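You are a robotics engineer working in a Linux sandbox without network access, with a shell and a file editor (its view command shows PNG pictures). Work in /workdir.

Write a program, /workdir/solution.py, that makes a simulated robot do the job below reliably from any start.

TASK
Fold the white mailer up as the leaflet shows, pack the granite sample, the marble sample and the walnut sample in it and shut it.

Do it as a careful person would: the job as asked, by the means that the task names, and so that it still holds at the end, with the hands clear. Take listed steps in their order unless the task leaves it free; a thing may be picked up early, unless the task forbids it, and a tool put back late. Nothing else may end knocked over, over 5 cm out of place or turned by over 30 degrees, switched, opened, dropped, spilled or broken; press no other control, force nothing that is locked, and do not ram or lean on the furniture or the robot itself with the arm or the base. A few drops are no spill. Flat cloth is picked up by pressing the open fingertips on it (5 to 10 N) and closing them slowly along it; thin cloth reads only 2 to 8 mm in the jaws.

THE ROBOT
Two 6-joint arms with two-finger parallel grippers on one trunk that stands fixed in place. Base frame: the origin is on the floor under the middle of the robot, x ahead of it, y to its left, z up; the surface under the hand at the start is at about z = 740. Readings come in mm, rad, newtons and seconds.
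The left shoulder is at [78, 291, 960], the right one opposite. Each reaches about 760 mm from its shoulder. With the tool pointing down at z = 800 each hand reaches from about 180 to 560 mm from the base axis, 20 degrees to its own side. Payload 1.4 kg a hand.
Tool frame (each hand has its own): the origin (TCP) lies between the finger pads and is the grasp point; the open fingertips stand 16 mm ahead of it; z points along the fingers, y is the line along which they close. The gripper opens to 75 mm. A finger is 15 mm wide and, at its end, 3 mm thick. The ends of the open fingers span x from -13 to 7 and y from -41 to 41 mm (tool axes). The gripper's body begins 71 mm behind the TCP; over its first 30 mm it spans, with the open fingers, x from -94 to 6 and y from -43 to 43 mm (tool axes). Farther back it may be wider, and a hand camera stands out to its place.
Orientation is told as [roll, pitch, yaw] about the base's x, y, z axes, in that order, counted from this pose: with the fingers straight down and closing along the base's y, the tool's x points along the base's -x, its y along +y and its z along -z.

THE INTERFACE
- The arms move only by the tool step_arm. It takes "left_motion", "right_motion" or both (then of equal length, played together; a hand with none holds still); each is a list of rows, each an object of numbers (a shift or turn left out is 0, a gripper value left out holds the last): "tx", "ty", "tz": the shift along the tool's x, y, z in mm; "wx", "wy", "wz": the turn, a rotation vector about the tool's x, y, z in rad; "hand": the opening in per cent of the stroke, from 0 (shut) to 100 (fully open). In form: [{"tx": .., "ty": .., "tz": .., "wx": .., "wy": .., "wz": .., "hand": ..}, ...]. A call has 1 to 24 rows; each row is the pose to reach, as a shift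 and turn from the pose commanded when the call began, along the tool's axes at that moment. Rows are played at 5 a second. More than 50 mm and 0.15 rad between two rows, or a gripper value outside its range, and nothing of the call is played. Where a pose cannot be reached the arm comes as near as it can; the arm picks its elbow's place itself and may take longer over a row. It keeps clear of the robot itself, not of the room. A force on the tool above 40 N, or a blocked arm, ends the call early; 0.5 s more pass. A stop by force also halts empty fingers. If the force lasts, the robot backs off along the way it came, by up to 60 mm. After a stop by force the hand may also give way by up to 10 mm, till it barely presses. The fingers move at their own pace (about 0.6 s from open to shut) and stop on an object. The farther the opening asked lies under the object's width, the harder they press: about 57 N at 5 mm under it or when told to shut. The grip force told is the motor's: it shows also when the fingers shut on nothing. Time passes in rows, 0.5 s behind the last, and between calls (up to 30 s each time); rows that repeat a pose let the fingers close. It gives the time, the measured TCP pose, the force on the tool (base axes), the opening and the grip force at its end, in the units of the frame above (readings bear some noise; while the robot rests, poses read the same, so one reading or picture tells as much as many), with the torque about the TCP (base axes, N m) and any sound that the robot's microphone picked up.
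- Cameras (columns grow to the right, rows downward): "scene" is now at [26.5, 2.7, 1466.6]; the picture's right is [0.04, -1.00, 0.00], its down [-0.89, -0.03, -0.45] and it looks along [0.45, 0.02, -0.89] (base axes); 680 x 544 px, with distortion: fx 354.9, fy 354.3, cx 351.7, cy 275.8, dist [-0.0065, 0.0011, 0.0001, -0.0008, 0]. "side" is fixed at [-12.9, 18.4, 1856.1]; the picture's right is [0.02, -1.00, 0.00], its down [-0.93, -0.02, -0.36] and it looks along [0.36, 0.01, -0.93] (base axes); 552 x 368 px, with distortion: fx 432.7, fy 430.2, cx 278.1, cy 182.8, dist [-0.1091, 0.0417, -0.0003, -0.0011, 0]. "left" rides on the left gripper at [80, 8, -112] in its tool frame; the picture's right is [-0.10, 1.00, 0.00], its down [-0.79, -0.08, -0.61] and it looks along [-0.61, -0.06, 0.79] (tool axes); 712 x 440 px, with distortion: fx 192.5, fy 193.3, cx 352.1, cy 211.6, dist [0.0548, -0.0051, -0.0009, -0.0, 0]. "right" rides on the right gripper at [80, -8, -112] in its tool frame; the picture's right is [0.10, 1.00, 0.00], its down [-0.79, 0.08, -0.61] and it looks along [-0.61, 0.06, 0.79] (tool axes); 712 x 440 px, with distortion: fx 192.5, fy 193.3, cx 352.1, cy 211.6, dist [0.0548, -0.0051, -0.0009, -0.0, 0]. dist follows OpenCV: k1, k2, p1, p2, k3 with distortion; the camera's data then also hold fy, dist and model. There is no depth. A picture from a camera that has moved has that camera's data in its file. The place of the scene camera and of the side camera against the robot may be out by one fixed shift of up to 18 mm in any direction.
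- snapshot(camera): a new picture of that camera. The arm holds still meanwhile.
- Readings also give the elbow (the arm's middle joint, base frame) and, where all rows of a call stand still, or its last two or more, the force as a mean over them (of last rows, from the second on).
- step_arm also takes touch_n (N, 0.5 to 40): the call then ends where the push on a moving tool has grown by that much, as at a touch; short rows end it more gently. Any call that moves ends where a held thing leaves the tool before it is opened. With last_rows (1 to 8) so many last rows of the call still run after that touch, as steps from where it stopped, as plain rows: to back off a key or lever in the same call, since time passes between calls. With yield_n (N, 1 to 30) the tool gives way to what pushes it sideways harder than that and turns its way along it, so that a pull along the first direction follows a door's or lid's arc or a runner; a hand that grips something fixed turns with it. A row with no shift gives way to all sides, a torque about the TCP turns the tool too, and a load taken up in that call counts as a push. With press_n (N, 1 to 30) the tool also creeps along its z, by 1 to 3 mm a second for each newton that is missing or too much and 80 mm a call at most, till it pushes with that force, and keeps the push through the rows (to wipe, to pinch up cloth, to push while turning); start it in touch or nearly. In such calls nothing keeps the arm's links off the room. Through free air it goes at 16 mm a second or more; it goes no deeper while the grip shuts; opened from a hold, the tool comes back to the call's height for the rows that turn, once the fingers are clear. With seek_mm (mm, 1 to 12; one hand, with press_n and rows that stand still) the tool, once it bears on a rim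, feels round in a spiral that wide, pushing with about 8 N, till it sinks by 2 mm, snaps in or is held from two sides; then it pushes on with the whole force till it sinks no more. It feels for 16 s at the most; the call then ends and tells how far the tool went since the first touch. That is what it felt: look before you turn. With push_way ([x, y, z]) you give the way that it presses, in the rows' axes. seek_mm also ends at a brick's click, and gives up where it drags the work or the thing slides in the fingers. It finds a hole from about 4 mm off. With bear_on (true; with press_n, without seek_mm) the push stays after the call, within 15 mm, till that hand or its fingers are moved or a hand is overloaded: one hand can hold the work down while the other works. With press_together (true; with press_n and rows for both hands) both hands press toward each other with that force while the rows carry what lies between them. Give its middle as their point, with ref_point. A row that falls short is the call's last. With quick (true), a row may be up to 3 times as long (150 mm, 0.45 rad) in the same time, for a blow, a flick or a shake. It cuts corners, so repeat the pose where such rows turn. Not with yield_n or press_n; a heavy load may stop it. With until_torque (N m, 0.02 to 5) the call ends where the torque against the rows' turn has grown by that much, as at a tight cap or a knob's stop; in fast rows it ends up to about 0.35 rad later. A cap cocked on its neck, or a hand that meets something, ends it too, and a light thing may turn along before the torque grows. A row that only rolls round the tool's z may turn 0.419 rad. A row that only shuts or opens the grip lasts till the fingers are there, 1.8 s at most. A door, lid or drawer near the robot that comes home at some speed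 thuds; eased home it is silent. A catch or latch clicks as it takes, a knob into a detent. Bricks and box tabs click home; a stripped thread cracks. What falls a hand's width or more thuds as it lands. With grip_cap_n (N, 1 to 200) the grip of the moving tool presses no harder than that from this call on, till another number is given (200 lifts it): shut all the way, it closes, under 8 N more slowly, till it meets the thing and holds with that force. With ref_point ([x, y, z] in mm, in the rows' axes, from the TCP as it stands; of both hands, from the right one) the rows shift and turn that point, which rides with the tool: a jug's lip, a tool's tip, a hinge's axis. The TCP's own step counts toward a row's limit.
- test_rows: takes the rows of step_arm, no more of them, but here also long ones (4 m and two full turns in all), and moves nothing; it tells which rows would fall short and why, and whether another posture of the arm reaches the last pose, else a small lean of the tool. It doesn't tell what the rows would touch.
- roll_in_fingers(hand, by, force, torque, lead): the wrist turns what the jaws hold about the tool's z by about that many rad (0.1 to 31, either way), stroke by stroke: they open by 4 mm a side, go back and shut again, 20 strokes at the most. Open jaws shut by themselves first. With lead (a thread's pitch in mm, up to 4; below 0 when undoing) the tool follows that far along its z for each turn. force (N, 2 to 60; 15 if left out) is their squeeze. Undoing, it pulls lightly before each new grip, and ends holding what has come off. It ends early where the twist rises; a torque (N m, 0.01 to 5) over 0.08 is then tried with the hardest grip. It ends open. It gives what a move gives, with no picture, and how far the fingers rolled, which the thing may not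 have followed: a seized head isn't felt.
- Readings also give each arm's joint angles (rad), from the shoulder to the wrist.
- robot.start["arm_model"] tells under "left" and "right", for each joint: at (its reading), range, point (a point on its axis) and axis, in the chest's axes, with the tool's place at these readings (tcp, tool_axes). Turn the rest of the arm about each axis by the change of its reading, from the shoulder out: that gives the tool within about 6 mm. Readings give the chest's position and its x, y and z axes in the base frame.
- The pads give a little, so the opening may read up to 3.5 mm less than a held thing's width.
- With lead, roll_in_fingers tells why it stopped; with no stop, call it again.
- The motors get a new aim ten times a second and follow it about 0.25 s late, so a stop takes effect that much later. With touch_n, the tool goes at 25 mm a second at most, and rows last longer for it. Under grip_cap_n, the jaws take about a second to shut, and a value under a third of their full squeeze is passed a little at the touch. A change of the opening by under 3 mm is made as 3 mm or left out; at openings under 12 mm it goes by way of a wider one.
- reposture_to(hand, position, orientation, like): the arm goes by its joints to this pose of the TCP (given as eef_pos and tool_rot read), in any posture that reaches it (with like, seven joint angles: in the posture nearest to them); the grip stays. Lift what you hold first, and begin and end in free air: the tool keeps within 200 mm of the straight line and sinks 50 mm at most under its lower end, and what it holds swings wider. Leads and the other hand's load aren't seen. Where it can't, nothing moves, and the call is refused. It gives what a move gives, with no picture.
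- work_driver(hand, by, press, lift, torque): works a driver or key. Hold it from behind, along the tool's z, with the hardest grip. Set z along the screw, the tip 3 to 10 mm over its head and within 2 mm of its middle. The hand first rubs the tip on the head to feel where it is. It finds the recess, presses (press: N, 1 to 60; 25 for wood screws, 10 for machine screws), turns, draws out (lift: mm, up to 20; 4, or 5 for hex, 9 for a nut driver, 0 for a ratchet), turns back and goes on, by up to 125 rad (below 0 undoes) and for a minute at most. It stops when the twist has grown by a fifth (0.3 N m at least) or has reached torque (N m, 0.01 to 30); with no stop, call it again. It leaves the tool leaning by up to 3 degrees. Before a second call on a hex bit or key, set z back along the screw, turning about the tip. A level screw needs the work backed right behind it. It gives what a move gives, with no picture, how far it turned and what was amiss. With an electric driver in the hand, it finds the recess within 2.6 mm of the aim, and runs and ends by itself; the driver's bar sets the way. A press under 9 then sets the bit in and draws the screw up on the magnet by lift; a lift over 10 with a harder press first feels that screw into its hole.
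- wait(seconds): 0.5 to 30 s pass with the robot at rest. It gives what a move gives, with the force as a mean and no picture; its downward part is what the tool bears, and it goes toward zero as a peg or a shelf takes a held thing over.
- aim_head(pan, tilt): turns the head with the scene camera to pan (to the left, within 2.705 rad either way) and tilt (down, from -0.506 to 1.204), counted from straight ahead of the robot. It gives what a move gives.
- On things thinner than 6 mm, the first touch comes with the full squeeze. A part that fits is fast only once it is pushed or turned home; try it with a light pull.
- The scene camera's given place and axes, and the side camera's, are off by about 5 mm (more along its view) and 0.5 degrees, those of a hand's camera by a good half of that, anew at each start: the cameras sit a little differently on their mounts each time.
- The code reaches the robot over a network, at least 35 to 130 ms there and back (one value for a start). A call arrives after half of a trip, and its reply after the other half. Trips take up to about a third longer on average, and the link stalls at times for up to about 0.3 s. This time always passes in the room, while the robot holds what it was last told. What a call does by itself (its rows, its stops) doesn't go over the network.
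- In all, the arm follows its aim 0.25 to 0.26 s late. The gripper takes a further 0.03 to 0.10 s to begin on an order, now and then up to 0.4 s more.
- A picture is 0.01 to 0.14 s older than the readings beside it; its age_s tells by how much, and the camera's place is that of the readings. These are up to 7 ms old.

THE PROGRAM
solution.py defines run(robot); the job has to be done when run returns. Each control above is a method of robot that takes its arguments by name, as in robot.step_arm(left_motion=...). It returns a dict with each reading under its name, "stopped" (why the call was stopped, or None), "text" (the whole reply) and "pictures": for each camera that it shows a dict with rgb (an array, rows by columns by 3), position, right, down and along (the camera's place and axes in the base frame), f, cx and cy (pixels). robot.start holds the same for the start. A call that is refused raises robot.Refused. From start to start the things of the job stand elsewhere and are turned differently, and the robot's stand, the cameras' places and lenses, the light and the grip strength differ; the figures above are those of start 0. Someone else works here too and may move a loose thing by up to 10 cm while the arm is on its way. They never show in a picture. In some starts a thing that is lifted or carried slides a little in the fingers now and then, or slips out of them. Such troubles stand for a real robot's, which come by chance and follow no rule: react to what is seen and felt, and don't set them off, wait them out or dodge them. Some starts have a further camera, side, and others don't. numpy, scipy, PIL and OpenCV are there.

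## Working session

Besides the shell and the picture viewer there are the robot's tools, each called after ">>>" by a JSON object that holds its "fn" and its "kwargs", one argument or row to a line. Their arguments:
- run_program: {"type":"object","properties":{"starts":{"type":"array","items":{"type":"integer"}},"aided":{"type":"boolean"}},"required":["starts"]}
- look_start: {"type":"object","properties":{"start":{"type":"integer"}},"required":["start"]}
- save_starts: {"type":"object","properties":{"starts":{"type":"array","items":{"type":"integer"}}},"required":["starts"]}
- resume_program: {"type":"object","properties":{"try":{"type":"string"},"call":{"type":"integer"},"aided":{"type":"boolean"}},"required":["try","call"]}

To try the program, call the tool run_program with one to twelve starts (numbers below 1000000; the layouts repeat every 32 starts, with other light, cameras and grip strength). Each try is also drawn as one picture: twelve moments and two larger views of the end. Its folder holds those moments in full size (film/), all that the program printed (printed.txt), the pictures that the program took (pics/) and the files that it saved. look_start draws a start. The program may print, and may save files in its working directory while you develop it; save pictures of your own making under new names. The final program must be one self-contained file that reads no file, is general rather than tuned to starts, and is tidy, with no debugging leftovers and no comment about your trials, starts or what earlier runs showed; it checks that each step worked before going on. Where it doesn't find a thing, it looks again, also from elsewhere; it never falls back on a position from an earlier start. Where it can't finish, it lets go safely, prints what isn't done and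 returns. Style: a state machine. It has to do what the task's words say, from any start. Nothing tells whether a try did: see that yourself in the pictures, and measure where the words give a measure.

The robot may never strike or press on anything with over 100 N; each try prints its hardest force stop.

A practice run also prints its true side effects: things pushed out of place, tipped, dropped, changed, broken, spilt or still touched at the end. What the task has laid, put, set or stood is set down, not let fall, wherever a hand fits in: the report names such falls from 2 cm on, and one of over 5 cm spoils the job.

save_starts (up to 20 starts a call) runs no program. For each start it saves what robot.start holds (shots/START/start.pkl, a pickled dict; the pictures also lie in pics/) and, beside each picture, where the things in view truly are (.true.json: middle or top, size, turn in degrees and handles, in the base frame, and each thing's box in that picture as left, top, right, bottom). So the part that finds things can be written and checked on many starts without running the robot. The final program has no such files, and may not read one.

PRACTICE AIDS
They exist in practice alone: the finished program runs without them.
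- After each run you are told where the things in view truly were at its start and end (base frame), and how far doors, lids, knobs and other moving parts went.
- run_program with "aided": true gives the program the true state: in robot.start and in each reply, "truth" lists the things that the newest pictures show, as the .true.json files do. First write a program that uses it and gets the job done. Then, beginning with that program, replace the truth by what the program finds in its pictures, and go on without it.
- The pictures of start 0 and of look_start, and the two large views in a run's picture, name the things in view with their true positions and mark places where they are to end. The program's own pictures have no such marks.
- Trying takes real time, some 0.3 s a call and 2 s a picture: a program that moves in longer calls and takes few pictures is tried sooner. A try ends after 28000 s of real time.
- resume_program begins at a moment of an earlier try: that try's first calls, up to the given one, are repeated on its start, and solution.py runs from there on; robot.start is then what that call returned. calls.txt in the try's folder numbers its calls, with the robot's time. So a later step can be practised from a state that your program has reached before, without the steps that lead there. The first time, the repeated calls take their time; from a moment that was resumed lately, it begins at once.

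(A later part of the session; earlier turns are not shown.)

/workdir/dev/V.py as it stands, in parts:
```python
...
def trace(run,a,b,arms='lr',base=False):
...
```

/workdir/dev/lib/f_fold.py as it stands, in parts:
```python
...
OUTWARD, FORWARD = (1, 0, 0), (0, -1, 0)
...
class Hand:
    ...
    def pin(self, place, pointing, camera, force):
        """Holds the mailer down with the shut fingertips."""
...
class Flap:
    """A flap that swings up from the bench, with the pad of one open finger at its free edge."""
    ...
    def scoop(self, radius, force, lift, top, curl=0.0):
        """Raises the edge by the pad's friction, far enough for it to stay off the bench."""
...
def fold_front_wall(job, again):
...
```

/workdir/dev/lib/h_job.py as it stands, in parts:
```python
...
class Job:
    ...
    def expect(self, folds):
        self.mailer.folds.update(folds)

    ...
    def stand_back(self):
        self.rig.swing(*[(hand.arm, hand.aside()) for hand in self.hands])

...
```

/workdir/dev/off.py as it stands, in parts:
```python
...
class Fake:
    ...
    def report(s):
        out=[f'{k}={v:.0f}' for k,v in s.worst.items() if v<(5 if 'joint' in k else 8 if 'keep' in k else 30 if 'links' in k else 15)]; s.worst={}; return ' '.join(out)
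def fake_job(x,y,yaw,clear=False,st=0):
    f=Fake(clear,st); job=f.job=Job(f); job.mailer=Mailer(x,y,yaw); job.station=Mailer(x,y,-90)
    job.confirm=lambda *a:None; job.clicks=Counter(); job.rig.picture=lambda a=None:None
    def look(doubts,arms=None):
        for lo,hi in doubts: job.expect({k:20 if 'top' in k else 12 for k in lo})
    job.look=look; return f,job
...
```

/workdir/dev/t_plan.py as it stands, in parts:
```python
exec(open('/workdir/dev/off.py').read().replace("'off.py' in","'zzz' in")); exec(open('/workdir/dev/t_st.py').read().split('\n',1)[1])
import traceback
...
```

>>> {"fn": "resume_program", "kwargs": {
  "try": "055_start13",
  "call": 235,
  "aided": true
}}

```text
start 13: the program ran to its end; ended at 478 s after 123 calls; force stops 0; side effects: sample box is still touched; picture: runs/060_start13/film.png
truly, at the start (base frame, mm): white mailer middle [489.0, -65.0, 741.0], turned 21.0 degrees; granite sample middle [431.0, 466.0, 749.0], turned -141.0 degrees; white mailer inside top [487.0, -62.0, 743.0], turned 21.0 degrees; marble sample middle [555.0, 349.0, 749.0], turned -99.0 degrees; walnut sample middle [565.0, -255.0, 749.0], turned -162.0 degrees; white mailer tuck flap middle [392.0, 189.0, 741.0], turned to -0.0 degrees (shut 90.0, open 0.0); white mailer lid middle [423.0, 107.0, 741.0], turned to -0.0 degrees (shut 90.0, open 0.0); white mailer left lid wing middle [310.0, 66.0, 741.0], turned to 0.0 degrees (shut 90.0, open 0.0); white mailer right lid wing middle [536.0, 151.0, 741.0], turned to 0.0 degrees (shut 90.0, open 0.0); white mailer back wall middle [456.0, 22.0, 741.0], turned to -0.0 degrees (shut 90.0, open 0.0); white mailer left back ear middle [332.0, -26.0, 741.0], turned to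 0.0 degrees (shut 90.0, open 0.0); white mailer left front ear middle [397.0, -198.0, 741.0], turned to -0.0 degrees (shut 90.0, open 0.0); white mailer right back ear middle [580.0, 67.0, 741.0], turned to 0.0 degrees (shut 90.0, open 0.0); white mailer left inner wall middle [293.0, -139.0, 741.0], turned to 0.0 degrees (shut 90.0, open 0.0); white mailer left outer wall middle [358.0, -115.0, 741.0], turned to 0.0 degrees (shut 90.0, open 0.0); white mailer left wall top middle [325.0, -127.0, 741.0], turned to 0.0 degrees (shut 90.0, open 0.0)
truly, at the end (base frame, mm): white mailer middle [391.0, -14.0, 741.0], turned -87.0 degrees; granite sample middle [431.0, 466.0, 749.0], turned -141.0 degrees; white mailer inside top [395.0, -14.0, 743.0], turned -87.0 degrees; marble sample middle [555.0, 349.0, 749.0], turned -99.0 degrees; walnut sample middle [501.0, -364.0, 749.0], turned -170.0 degrees; white mailer back wall middle [484.0, -9.0, 741.0], turned to 0.0 degrees (shut 90.0, open 0.0); white mailer front wall middle [299.0, -18.0, 741.0], turned to 0.0 degrees (shut 90.0, open 0.0); white mailer left outer wall middle [384.0, 126.0, 742.0], turned to 0.0 degrees (shut 90.0, open 0.0); white mailer left back ear middle [476.0, 123.0, 742.0], turned to 0.0 degrees (shut 90.0, open 0.0); white mailer right front ear middle [306.0, -151.0, 742.0], turned to 0.0 degrees (shut 90.0, open 0.0); white mailer left wall top middle [383.0, 161.0, 742.0], turned to -0.0 degrees (shut 90.0, open 0.0); white mailer left front ear middle [293.0, 114.0, 742.0], turned to 0.0 degrees (shut 90.0, open 0.0); white mailer lid middle [576.0, -5.0, 742.0], turned to 0.0 degrees (shut 90.0, open 0.0); white mailer right outer wall middle [398.0, -154.0, 742.0], turned to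 0.0 degrees (shut 90.0, open 0.0); white mailer left inner wall middle [381.0, 195.0, 742.0], turned to 0.0 degrees (shut 90.0, open 0.0); white mailer right back ear middle [490.0, -142.0, 742.0], turned to 0.0 degrees (shut 90.0, open 0.0)
truly, parts that move: white mailer tuck flap turns from 90 (shut) to 0 (open) degrees: -0 at the start, -0 to -0 on the way, -0 at the end; white mailer lid turns from 90 (shut) to 0 (open) degrees: -0 at the start, -0 to -0 on the way, 0 at the end; white mailer left lid wing turns from 90 (shut) to 0 (open) degrees: 0 at the start, 0 to 0 on the way, 0 at the end; white mailer right lid wing turns from 90 (shut) to 0 (open) degrees: 0 at the start, 0 to 0 on the way, 0 at the end; white mailer back wall turns from 90 (shut) to 0 (open) degrees: -0 at the start, -0 to -0 on the way, 0 at the end; white mailer left back ear turns from 90 (shut) to 0 (open) degrees: 0 at the start, 0 to 0 on the way, 0 at the end; white mailer left front ear turns from 90 (shut) to 0 (open) degrees: -0 at the start, -0 to -0 on the way, 0 at the end; white mailer right back ear turns from 90 (shut) to 0 (open) degrees: 0 at the start, 0 to 0 on the way, 0 at the end
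end None {'bring mailer': 6, 'place mailer': 2}
```

```bash
cd /workdir/dev; cat ../runs/060_start13/log.txt | cut -c1-160
```

```text
[258] roll 0 tilt 0.19 yaw 0 N 8: z0 0.1 F0 [  1. -10.   1.] held to 13.4 F [ 0. -9. -4.] slip True f=0.0 [390.0, -13.0, 741.0] -88.0
[267] roll 0 tilt 0.05 yaw 0 N 8: z0 0.9 F0 [  3. -11.   4.] held to 0.0 F [  3. -11.   4.] slip True f=0.0 [391.0, -14.0, 741.0] -88.0
[280] roll 0 tilt 0.33 yaw 0 N 8: z0 0.8 F0 [ -0. -10.   0.] held to 10.1 F [ -1. -10.  -3.] slip True f=0.0 [391.0, -14.0, 741.0] -88.0
[293] roll 0 tilt 0.19 yaw 0.15 N 8: z0 0.3 F0 [-2. -8.  3.] held to 7.3 F [ 0. -8. -3.] slip True f=0.2 [391.0, -14.0, 741.0] -88.0
[306] roll 0 tilt 0.19 yaw -0.15 N 8: z0 0.1 F0 [  3. -11.   2.] held to 7.8 F [ 2. -9. -2.] slip True f=0.1 [391.0, -14.0, 741.0] -88.0
[316] roll 0.1 tilt 0.19 yaw 0 N 8: z0 0.4 F0 [  2. -11.   6.] held to 1.1 F [ 1. -8. -2.] slip True f=0.0 [391.0, -14.0, 741.0] -88.0
[334] roll -0.08 tilt 0.19 yaw 0 N 8: z0 0.5 F0 [-1. -8.  3.] held to 12.4 F [ 1. -9. -4.] slip True f=0.0 [391.0, -14.0, 741.0] -87.0
[343] roll 0 tilt -0.05 yaw 0 N 8: z0 4.0 F0 [-4.  1.  1.] held to 0.0 F [-4.  1.  1.] slip True f=-0.0 [391.0, -14.0, 741.0] -87.0
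[358] roll 0 tilt 0.19 yaw 0 N 8: z0 0.3 F0 [-2. -6.  2.] held to 10.9 F [-1. -8. -4.] slip True f=0.0 [391.0, -14.0, 741.0] -87.0
[358] FINISHED t=478 real=298
```

```bash
cd /workdir/dev
cat > /tmp/o1.py <<'E'
import sys; sys.argv=['x']
exec(open('/workdir/dev/off.py').read())
for hp,hpt,hc,wx in (((5,18,3),(-0.55,0,-1),(.5,-1,0),40),((5,18,3),(-0.55,0,-1),(1,-.7,0),40),((5,18,3),(-0.6,-.1,-1),(.7,-1,0),40),((0,18,3),(-0.65,-.1,-1),(.7,-1,0),40),((10,18,3),(-0.6,-.1,-1),(.7,-1,0),35),((10,18,3),(-0.6,-.1,-1),(1,-1,0),35),((10,18,3),(-0.6,-.1,-1),(.4,-1,0),35)):
  out=''
  for x,y in((382,-10),(382,-70),(443,-10),(443,-70)):
    f,job=fake_job(x,y,-90,True); job.stand_back(); f.report()
    try:
        job.left.pin(hp,hpt,hc,24); Flap(job.right,(wx,-61.5),(0,-1),OUTWARD,(0.03,0.19,-1)).scoop(63.2,14,4,20); out+=' | '+f.report()
        job.left.pin=lambda *a:None; job.expect({'front':7}); fold_front_wall(job,0); out+=' / '+f.report()
    except Trouble as t: out+=' | FAIL '+str(t)
  print(hp,hpt,hc,wx,out)
E
python3 /tmp/o1.py
```

```text
(5, 18, 3) (-0.55, 0, -1) (0.5, -1, 0) 40  | links=28 /  | links=28 /  | links=18 /  | links=19 hands=15 / l.cam~lfe=6
(5, 18, 3) (-0.55, 0, -1) (1, -0.7, 0) 40  | links=9 hands=3 / links=26 | links=9 hands=6 / links=28 | links=5 hands=3 / links=26 | links=6 hands=4 / links=28
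(5, 18, 3) (-0.6, -0.1, -1) (0.7, -1, 0) 40  |  /  |  /  | links=21 /  | links=23 / 
(0, 18, 3) (-0.65, -0.1, -1) (0.7, -1, 0) 40  |  /  |  /  | links=21 /  | links=23 / l.cam~lfe=4
(10, 18, 3) (-0.6, -0.1, -1) (0.7, -1, 0) 35  |  /  |  /  | links=21 /  | links=23 / 
(10, 18, 3) (-0.6, -0.1, -1) (1, -1, 0) 35  |  /  |  /  | links=17 /  | links=19 / 
(10, 18, 3) (-0.6, -0.1, -1) (0.4, -1, 0) 35  |  /  |  /  | links=26 /  | links=28 / 
```

```bash
cd /workdir/dev; cat > /tmp/t.py <<'E'
exec(open('/workdir/dev/V.py').read())
trace('055_start0',174,185,'l'); print(); trace('055_start0',420,446); 
E
python3 /tmp/t.py; grep -h "stopped in row" ../runs/055_start{0,1,6,15}/log.txt | grep -v TROUBLE | cut -c1-260
```

```text
175 l aim[-15.   18.   12.4] at[-13.8  17.9  14.8] F[ 1 -1  2] g0
176 l aim[-15.   18.   12.4] at[-14.9  18.3  11.7] F[ 2 -3  1] g0
177 l aim[-15.   18.    4.4] at[-10.6  14.7  -0.4] F[ 2  2 28] g0
180 l aim[-15.   18.    4.4] at[-10.2  14.5  -1. ] F[ 2  0 27] g0
181 l aim[-15.   18.    4.4] at[-10.2  14.5  -1. ] F[ 2  1 27] g0
182 l aim[-15.   18.    4.4] at[-10.2  14.5  -1. ] F[ 3 -1 27] g0
183 l aim[-15.   18.    4.4] at[-10.3  14.6  -0.9] F[ 2  1 28] g0
184 l aim[-15.   18.    4.4] at[-9.6 10.5 -2.6] F[ 2  7 25] g0
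185 l aim[-15.   18.    4.4] at[-18.1  17.4   6.5] F[4 0 8] g0

420 l aim[240.8 -65.3 130. ] at[240.5 -63.8 130.4] F[-1  0  1] g0 r aim[ 50.  -15.   10.9] at[ 51.5 -15.5  11.5] F[ 1 -2  1] g0
421 l aim[240.8 -65.3 130. ] at[240.5 -63.9 130.4] F[0 2 1] g0 r aim[ 50.  -15.   10.9] at[ 50.6 -15.1  10.3] F[ 1 -2  1] g0
422 l aim[240.8 -65.3 130. ] at[240.6 -63.9 130.4] F[1 0 0] g0 r aim[ 50.  -15.    2.9] at[ 54.9 -19.8  -1.5] F[ 2 -2 24] g0
425 l aim[233.1  -9.5  62.6] at[233.1  -8.3  64.1] F[ 1 -6  0] g28 r aim[ 50.  -15.    2.9] at[ 54.8 -19.7  -1.5] F[ 1 -2 24] g0
426 l aim[233.1  -9.5  10.6] at[233.2  -8.3  12.2] F[1 1 1] g28 r aim[ 50.  -15.    2.9] at[ 54.8 -19.7  -1.5] F[ 1 -2 25] g0
427 l aim[233.1  -9.5  10.6] at[233.6  -9.6  10.9] F[0 0 1] g28 r aim[ 50.  -15.    2.9] at[ 54.8 -19.7  -1.5] F[ 1 -2 25] g0
428 l aim[233.1  -9.5   2.6] at[233.7  -9.8   2.6] F[ 0  0 10] g28 r aim[ 50.  -15.    2.9] at[ 54.9 -19.5  -1.3] F[ 2 -1 25] g0
429 l aim[223.1  -9.5   2.6] at[229.9 -10.4   1.8] F[ 8  2 16] g28 r aim[ 50.  -15.    2.9] at[ 52.4 -17.6  -0.2] F[ 3 -4 25] g0
430 l aim[223.1  -9.5   2.6] at[223.7 -10.5   3.2] F[ 5 -1  6] g28 r aim[ 50.  -15.    2.9] at[ 52.3 -17.7  -0.2] F[ 2 -3 27] g0
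431 l aim[199.8  -9.6  61.4] at[200.  -10.4  58.3] F[4 1 1] g28 r aim[ 50.  -15.    2.9] at[ 52.3 -17.8  -0.1] F[ 2 -4 26] g0
432 l aim[184.   -9.6  72.8] at[179.3  -9.8  71.1] F[ 3 -1  0] g28 r aim[ 50.  -15.    2.9] at[ 52.3 -17.7  -0.1] F[ 2 -4 26] g0
433 l aim[184.   -9.6  72.8] at[176.4  -9.9  72. ] F[1 2 0] g28 r aim[ 50.  -15.    2.9] at[ 52.3 -17.7  -0.1] F[ 3 -4 25] g0
434 l aim[234.1  -9.5 100.8] at[232.5 -11.5  98.1] F[-1  2 -2] g28 r aim[ 50.  -15.    2.9] at[ 55.7 -19.7  -1.6] F[-1 -3 26] g0
437 l aim[266.  -11.5  60. ] at[265.4 -11.3  60.1] F[-1  0  2] g0 r aim[ 49.6 -15.    2.9] at[ 55.3 -19.7  -1.6] F[ 0 -3 25] g0
438 l aim[227.  -11.4   6. ] at[227.1 -10.9   5.2] F[ 1  3 -2] g0 r aim[ 49.6 -15.    2.9] at[ 55.3 -19.7  -1.6] F[-1 -3 25] g0
439 l aim[115.1 -11.1 100.9] at[111.3 -10.3 102.7] F[ 3 -4  0] g75 r aim[ 49.6 -15.    2.9] at[ 55.3 -19.6  -1.6] F[-1 -3 26] g0
440 l aim[ 94.7 -11.1  47.6] at[ 95.8 -10.2  47.3] F[0 0 3] g72 r aim[ 49.6 -15.    2.9] at[ 55.2 -19.6  -1.6] F[ 0 -4 26] g0
441 l aim[ 95.5 -11.1  23.4] at[96.9 -8.4 25.2] F[ 0 -1  4] g29 r aim[ 49.6 -15.    2.9] at[ 55.2 -19.5  -1.6] F[ 0 -3 25] g0
442 l aim[ 92.8 -11.1  10. ] at[93.2 -7.5 11.5] F[ 2 -1  3] g34 r aim[ 49.6 -15.    2.9] at[ 55.2 -19.5  -1.6] F[ 1 -3 25] g0
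443 l aim[ 92.8 -11.1  10. ] at[92.7 -8.2 10.7] F[1 3 1] g34 r aim[ 49.6 -15.    2.9] at[ 55.2 -19.6  -1.6] F[ 0 -3 24] g0
444 l aim[ 92.8 -11.1  10. ] at[92.5 -8.8  9.9] F[ 0  5 -1] g34 r aim[ 49.6 -15.    2.9] at[ 55.2 -19.6  -1.6] F[ 1 -4 25] g0
445 l aim[ 92.8 -11.1  10. ] at[92.3 -9.5 10.2] F[-1  5 -1] g34 r aim[ 49.6 -15.    2.9] at[ 55.2 -19.6  -1.6] F[ 0 -4 25] g0
446 l aim[103.7 -10.7  10.6] at[103.7 -10.7  10.6] F[0 1 0] g11 r aim[ 49.6 -15.    2.9] at[ 51.  -10.7   4.8] F[ 0 -1  7] g0
[185]    ! step_arm ['stopped in row 4 (left hand): the force on the tool passed its limit at 40 N (the readings are from after the stop); the commanded pose is now the measured one']
[446]    ! step_arm ['stopped in row 5 (right hand): the force on the tool passed its limit at 40 N (the readings are from after the stop); the commanded pose is now the measured one']
[591]    ! step_arm ['heard: click, click', 'stopped in row 5 (right hand): the held thing left the tool; the commanded pose is now the measured one']
[781]    ! step_arm ['stopped in row 17 (right hand): the held thing left the tool; the commanded pose is now the measured one']
[215]    ! step_arm ['stopped in row 3 (left hand): the force on the tool passed its limit at 40 N (the readings are from after the stop); the commanded pose is now the measured one']
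[543]    ! step_arm ['stopped in row 5 (right hand): the force on the tool passed its limit at 40 N (the readings are from after the stop); the commanded pose is now the measured one']
[575]    ! step_arm ['stopped in row 5 (left hand): the held thing left the tool; the commanded pose is now the measured one']
[690]    ! step_arm ['stopped in row 5 (right hand): the held thing left the tool; the commanded pose is now the measured one']
[712]    ! step_arm ['stopped in row 3 (left hand): the force on the tool passed its limit at 45 N (the readings are from after the stop); the commanded pose is now the measured one']
[872]    ! step_arm ['stopped in row 24 (right hand): the held thing left the tool; the commanded pose is now the measured one']
[103]    ! step_arm ['stopped in row 10 (right hand): the force on the tool passed its limit at 40 N (the readings are from after the stop); the commanded pose is now the measured one']
[516]    ! step_arm ['stopped in row 5 (left hand): the force on the tool passed its limit at 40 N (the readings are from after the stop); the commanded pose is now the measured one']
[531]    ! step_arm ['stopped in row 5 (left hand): the held thing left the tool; the commanded pose is now the measured one']
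[646]    ! step_arm ['stopped in row 5 (left hand): the force on the tool passed its limit at 40 N (the readings are from after the stop); the commanded pose is now the measured one']
[677]    ! step_arm ['stopped in row 5 (right hand): the held thing left the tool; the commanded pose is now the measured one']
[707]    ! step_arm ['stopped in row 1 (left hand): the force on the tool passed its limit at 40 N (the readings are from after the stop); the commanded pose is now the measured one']
[917]    ! step_arm ['stopped in row 24 (right hand): the held thing left the tool; the commanded pose is now the measured one']
```

```bash
cd /workdir/dev; cat > /tmp/t.py <<'E'
exec(open('/workdir/dev/V.py').read())
trace('055_start1',617,628,'r'); print(); trace('055_start1',668,674,'r'); print(); trace('055_start20',483,490,'r')
E
python3 /tmp/t.py; sed -n '/\[589\]/,/\[661\]/p' ../runs/055_start1/log.txt | cut -c1-200 | tail -22
```

```text
617 r aim[233.9  -9.1  62.6] at[218.7  15.2  78.8] F[-1 -4  1] g28
618 r aim[233.9  -9.1  10.6] at[215.9  22.9  27.1] F[2 0 1] g28
619 r aim[233.9  -9.1  10.6] at[223.3  15.8  17.7] F[0 2 0] g28
620 r aim[233.9  -9.1  10.6] at[223.8  15.8  17.4] F[0 0 1] g28
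621 r aim[233.9  -9.1  10.6] at[223.9  15.8  17.4] F[-1  1  1] g28
622 r aim[233.9  -9.1   2.6] at[225.4  18.7   6.2] F[0 2 2] g28
623 r aim[223.9  -9.1   6.2] at[203.6  19.1  11.3] F[-1  5 -2] g28
624 r aim[223.9  -9.1   6.2] at[200.3  16.6  15.8] F[ 0  0 -1] g28
625 r aim[200.6  -9.1  65. ] at[180.    8.5  74.9] F[ 0  0 -1] g28
626 r aim[184.8  -9.2  76.4] at[165.9   7.4  85.6] F[ 0  1 -2] g28
627 r aim[184.8  -9.2  76.4] at[165.9   7.6  85.8] F[ 1  1 -1] g28
628 r aim[234.9  -9.1 100.8] at[230.1   2.6 105.5] F[ 0  0 -1] g28

669 r aim[234.3  -9.5  62.6] at[233.6  -9.9  61.8] F[ 1 -2  1] g28
670 r aim[234.3  -9.5  10.6] at[233.6 -10.3  10.9] F[-1  0  2] g28
671 r aim[234.3  -9.5  10.6] at[234.1  -9.4  10.5] F[-1 -2  1] g28
672 r aim[234.3  -9.5   2.6] at[235.1  -8.8   1.5] F[-1  4  7] g28
673 r aim[224.3  -9.5   1.5] at[229.5  -9.3   1.2] F[ 7 -2  9] g28
674 r aim[224.3  -9.5   1.5] at[224.8  -9.4   2.1] F[6 4 4] g28

483 r aim[233.9  -9.6  10.6] at[215.1  21.9  25.7] F[ 0 -1  2] g28
484 r aim[233.9  -9.6  10.6] at[222.2  16.1  16.1] F[ 0 -1  3] g28
485 r aim[233.9  -9.6  10.6] at[222.2  16.1  16.2] F[-1  0  1] g28
486 r aim[233.9  -9.6  10.6] at[222.2  16.1  16.2] F[-1 -1  1] g28
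487 r aim[233.9  -9.6   2.6] at[222.8  16.9   6.5] F[0 3 5] g28
488 r aim[223.9  -9.6   6.5] at[203.4  20.   11.1] F[ 0 -2  1] g28
489 r aim[223.9  -9.6   6.5] at[199.4  16.4  15.4] F[ 0  2 -1] g28
490 r aim[200.6  -9.6  65.2] at[179.6   8.3  74.2] F[ 0  2 -3] g28
```

```bash
cd /workdir/dev; cat > /tmp/t.py <<'E'
exec(open('/workdir/dev/V.py').read())
trace('055_start1',573,590); print(); trace('055_start0',779,788)
E
python3 /tmp/t.py
```

```text
573 l aim[ 91.4 -12.5  10. ] at[ 92.8 -12.6   9.5] F[ 2  2 -2] g35 r aim[ 50.  -15.    2.9] at[ 54.6 -20.1  -1.9] F[ 1 -2 26] g0
574 l aim[ 91.4 -12.5  10. ] at[ 92.5 -12.7   9.7] F[ 4  0 -1] g35 r aim[ 50.  -15.    2.9] at[ 54.6 -20.1  -1.9] F[ 0 -2 25] g0
575 l aim[105.1 -12.3  10.1] at[105.1 -12.3  10.1] F[-1  1  0] g15 r aim[ 50.  -15.    2.9] at[ 49.8 -11.8   4.2] F[-1  0  7] g0
576 l aim[102.4 -12.6  12. ] at[102.6 -12.8  11.5] F[ 2  2 -2] g15 r aim[ 50.  -15.    2.9] at[ 49.8 -11.9   4.2] F[1 0 6] g0
577 l aim[104.9 -12.6  13. ] at[105.9 -12.2  11.5] F[ 0 -1  0] g9 r aim[ 50.  -15.    2.9] at[ 50.1 -11.9   4.2] F[ 1 -1  7] g0
578 l aim[107.6 -12.6   8. ] at[112.6 -15.2   6.3] F[-1  0  2] g16 r aim[ 50.  -15.    2.9] at[ 49.4 -12.1   4.1] F[ 1 -1  7] g0
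579 l aim[104.9 -12.6  13. ] at[104.1 -12.   12.1] F[-1  1 -2] g16 r aim[ 50.  -15.    2.9] at[ 49.5 -12.1   4.1] F[ 0 -2  7] g0
580 l aim[104.9 -12.6  13. ] at[105.8 -12.5  12.6] F[ 2 -2  0] g9 r aim[ 50.  -15.    2.9] at[ 49.4 -12.    4.2] F[ 0 -2  8] g0
581 l aim[104.6 -12.6  77. ] at[103.  -12.3  78.4] F[-2  2  1] g0 r aim[ 50.  -15.    2.9] at[ 49.4 -12.1   4.1] F[ 1 -1  7] g0
582 l aim[104.6 -12.6  77. ] at[104.1 -12.8  76.7] F[0 1 1] g0 r aim[ 50.  -15.    2.9] at[ 49.4 -12.1   4.1] F[1 0 7] g0
583 l aim[104.1 -12.6 100. ] at[104.3 -12.9  98.6] F[-1  0 -1] g0 r aim[ 50.  -15.    2.9] at[ 49.4 -12.    4.1] F[ 1 -2  7] g0
584 l aim[236.1 -60.3 130. ] at[234.9 -59.1 129. ] F[0 3 1] g0 r aim[ 50.  -15.    2.9] at[ 49.4 -12.    4.1] F[ 1 -1  7] g0
585 l aim[236.1 -60.3 130. ] at[234.9 -59.2 129. ] F[0 2 0] g0 r aim[ 60.2 -44.9  87.9] at[ 45.3 -24.8 106.9] F[-2  4 -1] g0
586 l aim[236.1 -60.3 130. ] at[234.9 -59.2 129. ] F[0 2 0] g0 r aim[170.8 -84.1 115. ] at[158.2 -65.7 121.3] F[-2  2  0] g0
587 l aim[236.1 -60.3 130. ] at[234.9 -59.3 128.9] F[-1  1  0] g0 r aim[233.9 -59.3 130. ] at[224.7 -42.5 137.3] F[-1 -1 -1] g0

781 l aim[105.2 -15.4  65.1] at[102.2 -17.8  67.8] F[1 0 3] g0 r aim[ -6.5 -32.3 120.4] at[ -6.5 -32.3 120.4] F[-1 -1  2] g33
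782 l aim[105.2 -15.4  65.1] at[102.1 -16.7  67.6] F[0 0 2] g0 r aim[-10.9 -41.4  85. ] at[ -9.6 -26.5  94.7] F[-1  0  2] g28
783 l aim[105.2 -15.4  65.1] at[102.1 -16.7  67.5] F[0 0 3] g0 r aim[-11.  -62.7  52. ] at[ -1.1 -61.2  44.9] F[ 0 -2 14] g60
784 l aim[105.2 -15.4  65.1] at[102.1 -16.6  67.4] F[0 1 4] g0 r aim[-11.  -62.7  52. ] at[ -1.  -61.1  44.9] F[ 1 -2 13] g60
785 l aim[105.2 -15.4  65.1] at[102.1 -16.8  67.4] F[1 0 4] g0 r aim[-10.8 -27.  128.6] at[-10.6 -21.4 130.2] F[-2  2 -2] g60
786 l aim[105.2 -15.4  65.1] at[102.1 -16.8  67.4] F[1 1 4] g0 r aim[231.1 -56.8 130. ] at[231.9 -51.9 131.6] F[ 0 -1 -1] g0
787 l aim[125.2 -15.3 115.1] at[110.1  -9.5 139.5] F[-2 -1 -2] g0 r aim[231.1 -56.8 130. ] at[231.9 -52.3 132.1] F[ 0  1 -1] g0
788 l aim[125.2 -15.3 115.1] at[223.3 -52.8 136.9] F[0 3 0] g0 r aim[231.1 -56.8 130. ] at[232.3 -52.5 132.1] F[-1  1 -1] g0
```

```bash
cd /workdir/dev
for s in 13 1 6 9 15; do echo "-- $s"; grep -v "track" ../runs/055_start$s/log.txt | awk '/refine cal/{exit} /   = /{print}' | cut -c1-62 | tr -s ' ' | tr '\n' ';'; echo; done
cat > /tmp/t.py <<'E'
exec(open('/workdir/dev/V.py').read())
trace('055_start13',98,110,base=True); print(); trace('055_start6',97,103,base=True)
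E
python3 /tmp/t.py
```

```text
-- 13
[4] = [491.6 -74.9 20.5]/[489. -65. 21.] ;[29] = [489.2 -66. 20.7]/[489. -65. 21.] ;[37] = [489.2 -66.2 20.7]/[489. -65. 21.] gra=[431. 469.;[53] = [489.3 -65.6 20.7]/[489. -65. 21.] gra=[431. 469.;[64] = [463.8 -69. -13.4]/[463. -68. -13.] ;[82] = [420.3 -72.8 -41.4]/[420. -72. -41.] ;[97] = [410.1 -64.5 -49.5]/[410. -63. -49.] ;[112] = [408.7 -52.6 -58.4]/[408. -52. -58.] ;[127] = [405.7 -38.9 -69.3]/[406. -38. -69.] ;[141] = [411.1 -23.9 -78.6]/[411. -24. -78.] ;[156] = [403.5 -20.3 -82.5]/[404. -20. -82.] ;[170] = [398.1 -16.9 -85.6]/[398. -16. -85.] ;[184] = [390.7 -14.1 -88. ]/[390. -13. -88.] ;[198] = [390.1 -14.5 -88.2]/[390. -13. -88.] ;
-- 1
[4] = [556.4 -63.7 110.8]/[558. -57. 111.] ;[29] = [560.9 -58.2 110.7]/[558. -57. 111.] ;[37] = [560.6 -57.9 110.7]/[558. -57. 111.] gra=[399. 369.;[52] = [490.3 9.1 150.1]/[487. 10. 150.] ;[65] = [477. 25.1 179.9]/[474. 26. 180.] ;[80] = [485.3 38.5 209. ]/[ 483. 39. -151.] ;[95] = [449.1 1.7 259.2]/[ 446. 4. -101.] ;[110] = [442.2 -3.1 265.3]/[439. -1. -95.] ;[123] = [444.5 -6.7 267.9]/[442. -5. -92.] ;
-- 6
[4] = [ 462.7 -135.5 2.7]/[ 453. -138. 2.] ;[29] = [ 459.1 -136.3 2.8]/[ 453. -138. 2.] ;[37] = [ 459.1 -136.1 2.8]/[ 453. -138. 2.] gra=[391;[50] = [ 458.8 -136.5 2.7]/[ 453. -138. 2.] gra=[386;[66] = [ 417.6 -105.9 -33.3]/[ 412. -108. -34.] ;[80] = [448.8 -74.1 -66.7]/[443. -76. -67.] ;[96] = [433.7 -51. -75.1]/[428. -53. -75.] ;[119] = [424. -29.4 -81.5]/[418. -31. -82.] ;[135] = [409.6 -17.7 -87.1]/[404. -19. -87.] ;[149] = [406.4 -13.4 -88.6]/[401. -15. -89.] ;
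-- 9
[4] = [ 469.9 -23.6 -132.9]/[ 471. -16. -133.] ;[29] = [ 478.8 -15.1 -132.5]/[ 471. -16. -133.] ;[37] = [ 478.8 -14.9 -132.5]/[ 471. -16. -133.] gra=[424;[48] = [ 478.7 -15.4 -132.6]/[ 471. -16. -133.] gra=[424;[61] = [ 478.7 -15.4 -132.5]/[ 471. -16. -133.] gra=[400;[79] = [ 478.7 -15. -132.5]/[ 471. -16. -133.] gra=[400;[102] = [ 474.1 -19.5 -125.1]/[ 466. -20. -125.] ;[115] = [ 480.7 -30. -111.8]/[ 473. -31. -112.] ;[129] = [451.5 -39.3 -95.2]/[445. -40. -95.] ;[142] = [445.1 -41.6 -91.9]/[438. -42. -92.] ;
-- 15
[4] = [ 481.1 -153.1 136.8]/[ 492. -156. 136.] ;[29] = [ 482.7 -155.3 136.4]/[ 492. -156. 136.] ;[37] = [ 482.2 -155.8 136.4]/[ 492. -156. 136.] gra=[386;[50] = [ 482.1 -155.9 136.4]/[ 492. -156. 136.] gra=[386;[68] = [ 405. -101.8 177.1]/[ 414. -103. 177.] ;[85] = [464.3 -50.3 206.5]/[ 473. -51. -154.] ;[102] = [408.7 -4. 254.4]/[ 419. -4. -106.] ;[116] = [384.3 -15.8 263.8]/[395. -15. -96.] ;[129] = [384.8 -20.1 267.4]/[395. -20. -93.] ;
98 l aim[294.6 135.4  58.5] at[294.8 136.   59.2] F[-2  1  1] g0 r aim[ 525.6 -264.4   58.5] at[ 525.  -263.3   58.5] F[-7  0  1] g0
100 l aim[294.6 135.4  11.5] at[294.3 136.3  12.7] F[0 0 2] g0 r aim[ 525.6 -264.4   11.5] at[ 525.4 -263.7   12.1] F[-6  1  1] g0
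101 l aim[294.6 135.4  11.5] at[293.6 135.7  10.9] F[0 2 1] g0 r aim[ 525.6 -264.4   11.5] at[ 525.4 -263.7   12.3] F[-2  1  0] g0
102 l aim[294.6 135.4   3.5] at[290.3 138.8   3.7] F[-3  3 25] g0 r aim[ 525.6 -264.4    3.5] at[ 523.  -264.3    4.6] F[ 3  0 15] g0
103 l aim[294.6 135.4   3.7] at[290.6 139.2   3.7] F[-3  2 24] g0 r aim[ 525.6 -264.4    4.6] at[ 523.1 -264.5    4.9] F[-2  0 13] g0
104 l aim[424.  217.    3.7] at[400.7 215.2   2.5] F[-9 -1  9] g0 r aim[ 340.  -237.     4.9] at[ 334.7 -236.2    3. ] F[ 5 -1  2] g0
105 l aim[424.  217.    3.7] at[409.4 217.9   2.3] F[-11  -2  11] g0 r aim[ 340.  -237.     4.9] at[ 320.6 -236.5    3.4] F[-2 -1  1] g0
106 l aim[424.  217.    3.7] at[411.5 218.6   2.7] F[-2 -1  5] g0 r aim[ 340.  -237.     4.9] at[ 320.9 -237.5    4.2] F[-2  1  1] g0
107 l aim[424.  217.    3.7] at[444.1 220.    4.6] F[-2  0  1] g0 r aim[ 340.  -237.     4.9] at[ 321.1 -237.6    4.4] F[-1  1  1] g0
108 l aim[424.  217.   58.5] at[431.7 216.5  59.6] F[ 0 -1 -2] g0 r aim[ 340.  -237.    58.5] at[ 348.3 -239.    62.2] F[ 0  1 -4] g0
109 l aim[332. 225. 130.] at[332.9 225.8 130.7] F[4 1 0] g0 r aim[ 332. -245.  130.] at[ 332.6 -243.6  129.7] F[ 1  0 -1] g0

97 l aim[415.9 179.2  58.5] at[416.  180.7  57.8] F[-2  1  2] g0 r aim[ 451.4 -281.1   58.5] at[ 450.  -282.1   59.5] F[-5  0  1] g0
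99 l aim[415.9 179.2  11.5] at[417.7 179.8  11.1] F[0 0 2] g0 r aim[ 451.4 -281.1   11.5] at[ 450.7 -281.8   13.2] F[0 1 2] g0
100 l aim[415.9 179.2  11.5] at[415.4 178.8  10.4] F[ 4  0 -2] g0 r aim[ 451.4 -281.1   11.5] at[ 450.9 -282.    10.9] F[-6  0  1] g0
101 l aim[415.9 179.2   3.5] at[412.2 179.7   5.6] F[-2  0 18] g0 r aim[ 451.4 -281.1    3.5] at[ 448.5 -282.6    3.8] F[ 1 -1 16] g0
102 l aim[415.9 179.2   5.6] at[412.4 179.7   6.1] F[-3  1 11] g0 r aim[ 451.4 -281.1    3.8] at[ 448.5 -282.5    4. ] F[-2  0 14] g0
103 l aim[434.  208.7   7.2] at[434.  208.7   7.2] F[0 0 2] g0 r aim[ 391.8 -251.7    3. ] at[ 391.8 -251.7    3. ] F[-1  0  2] g0
```

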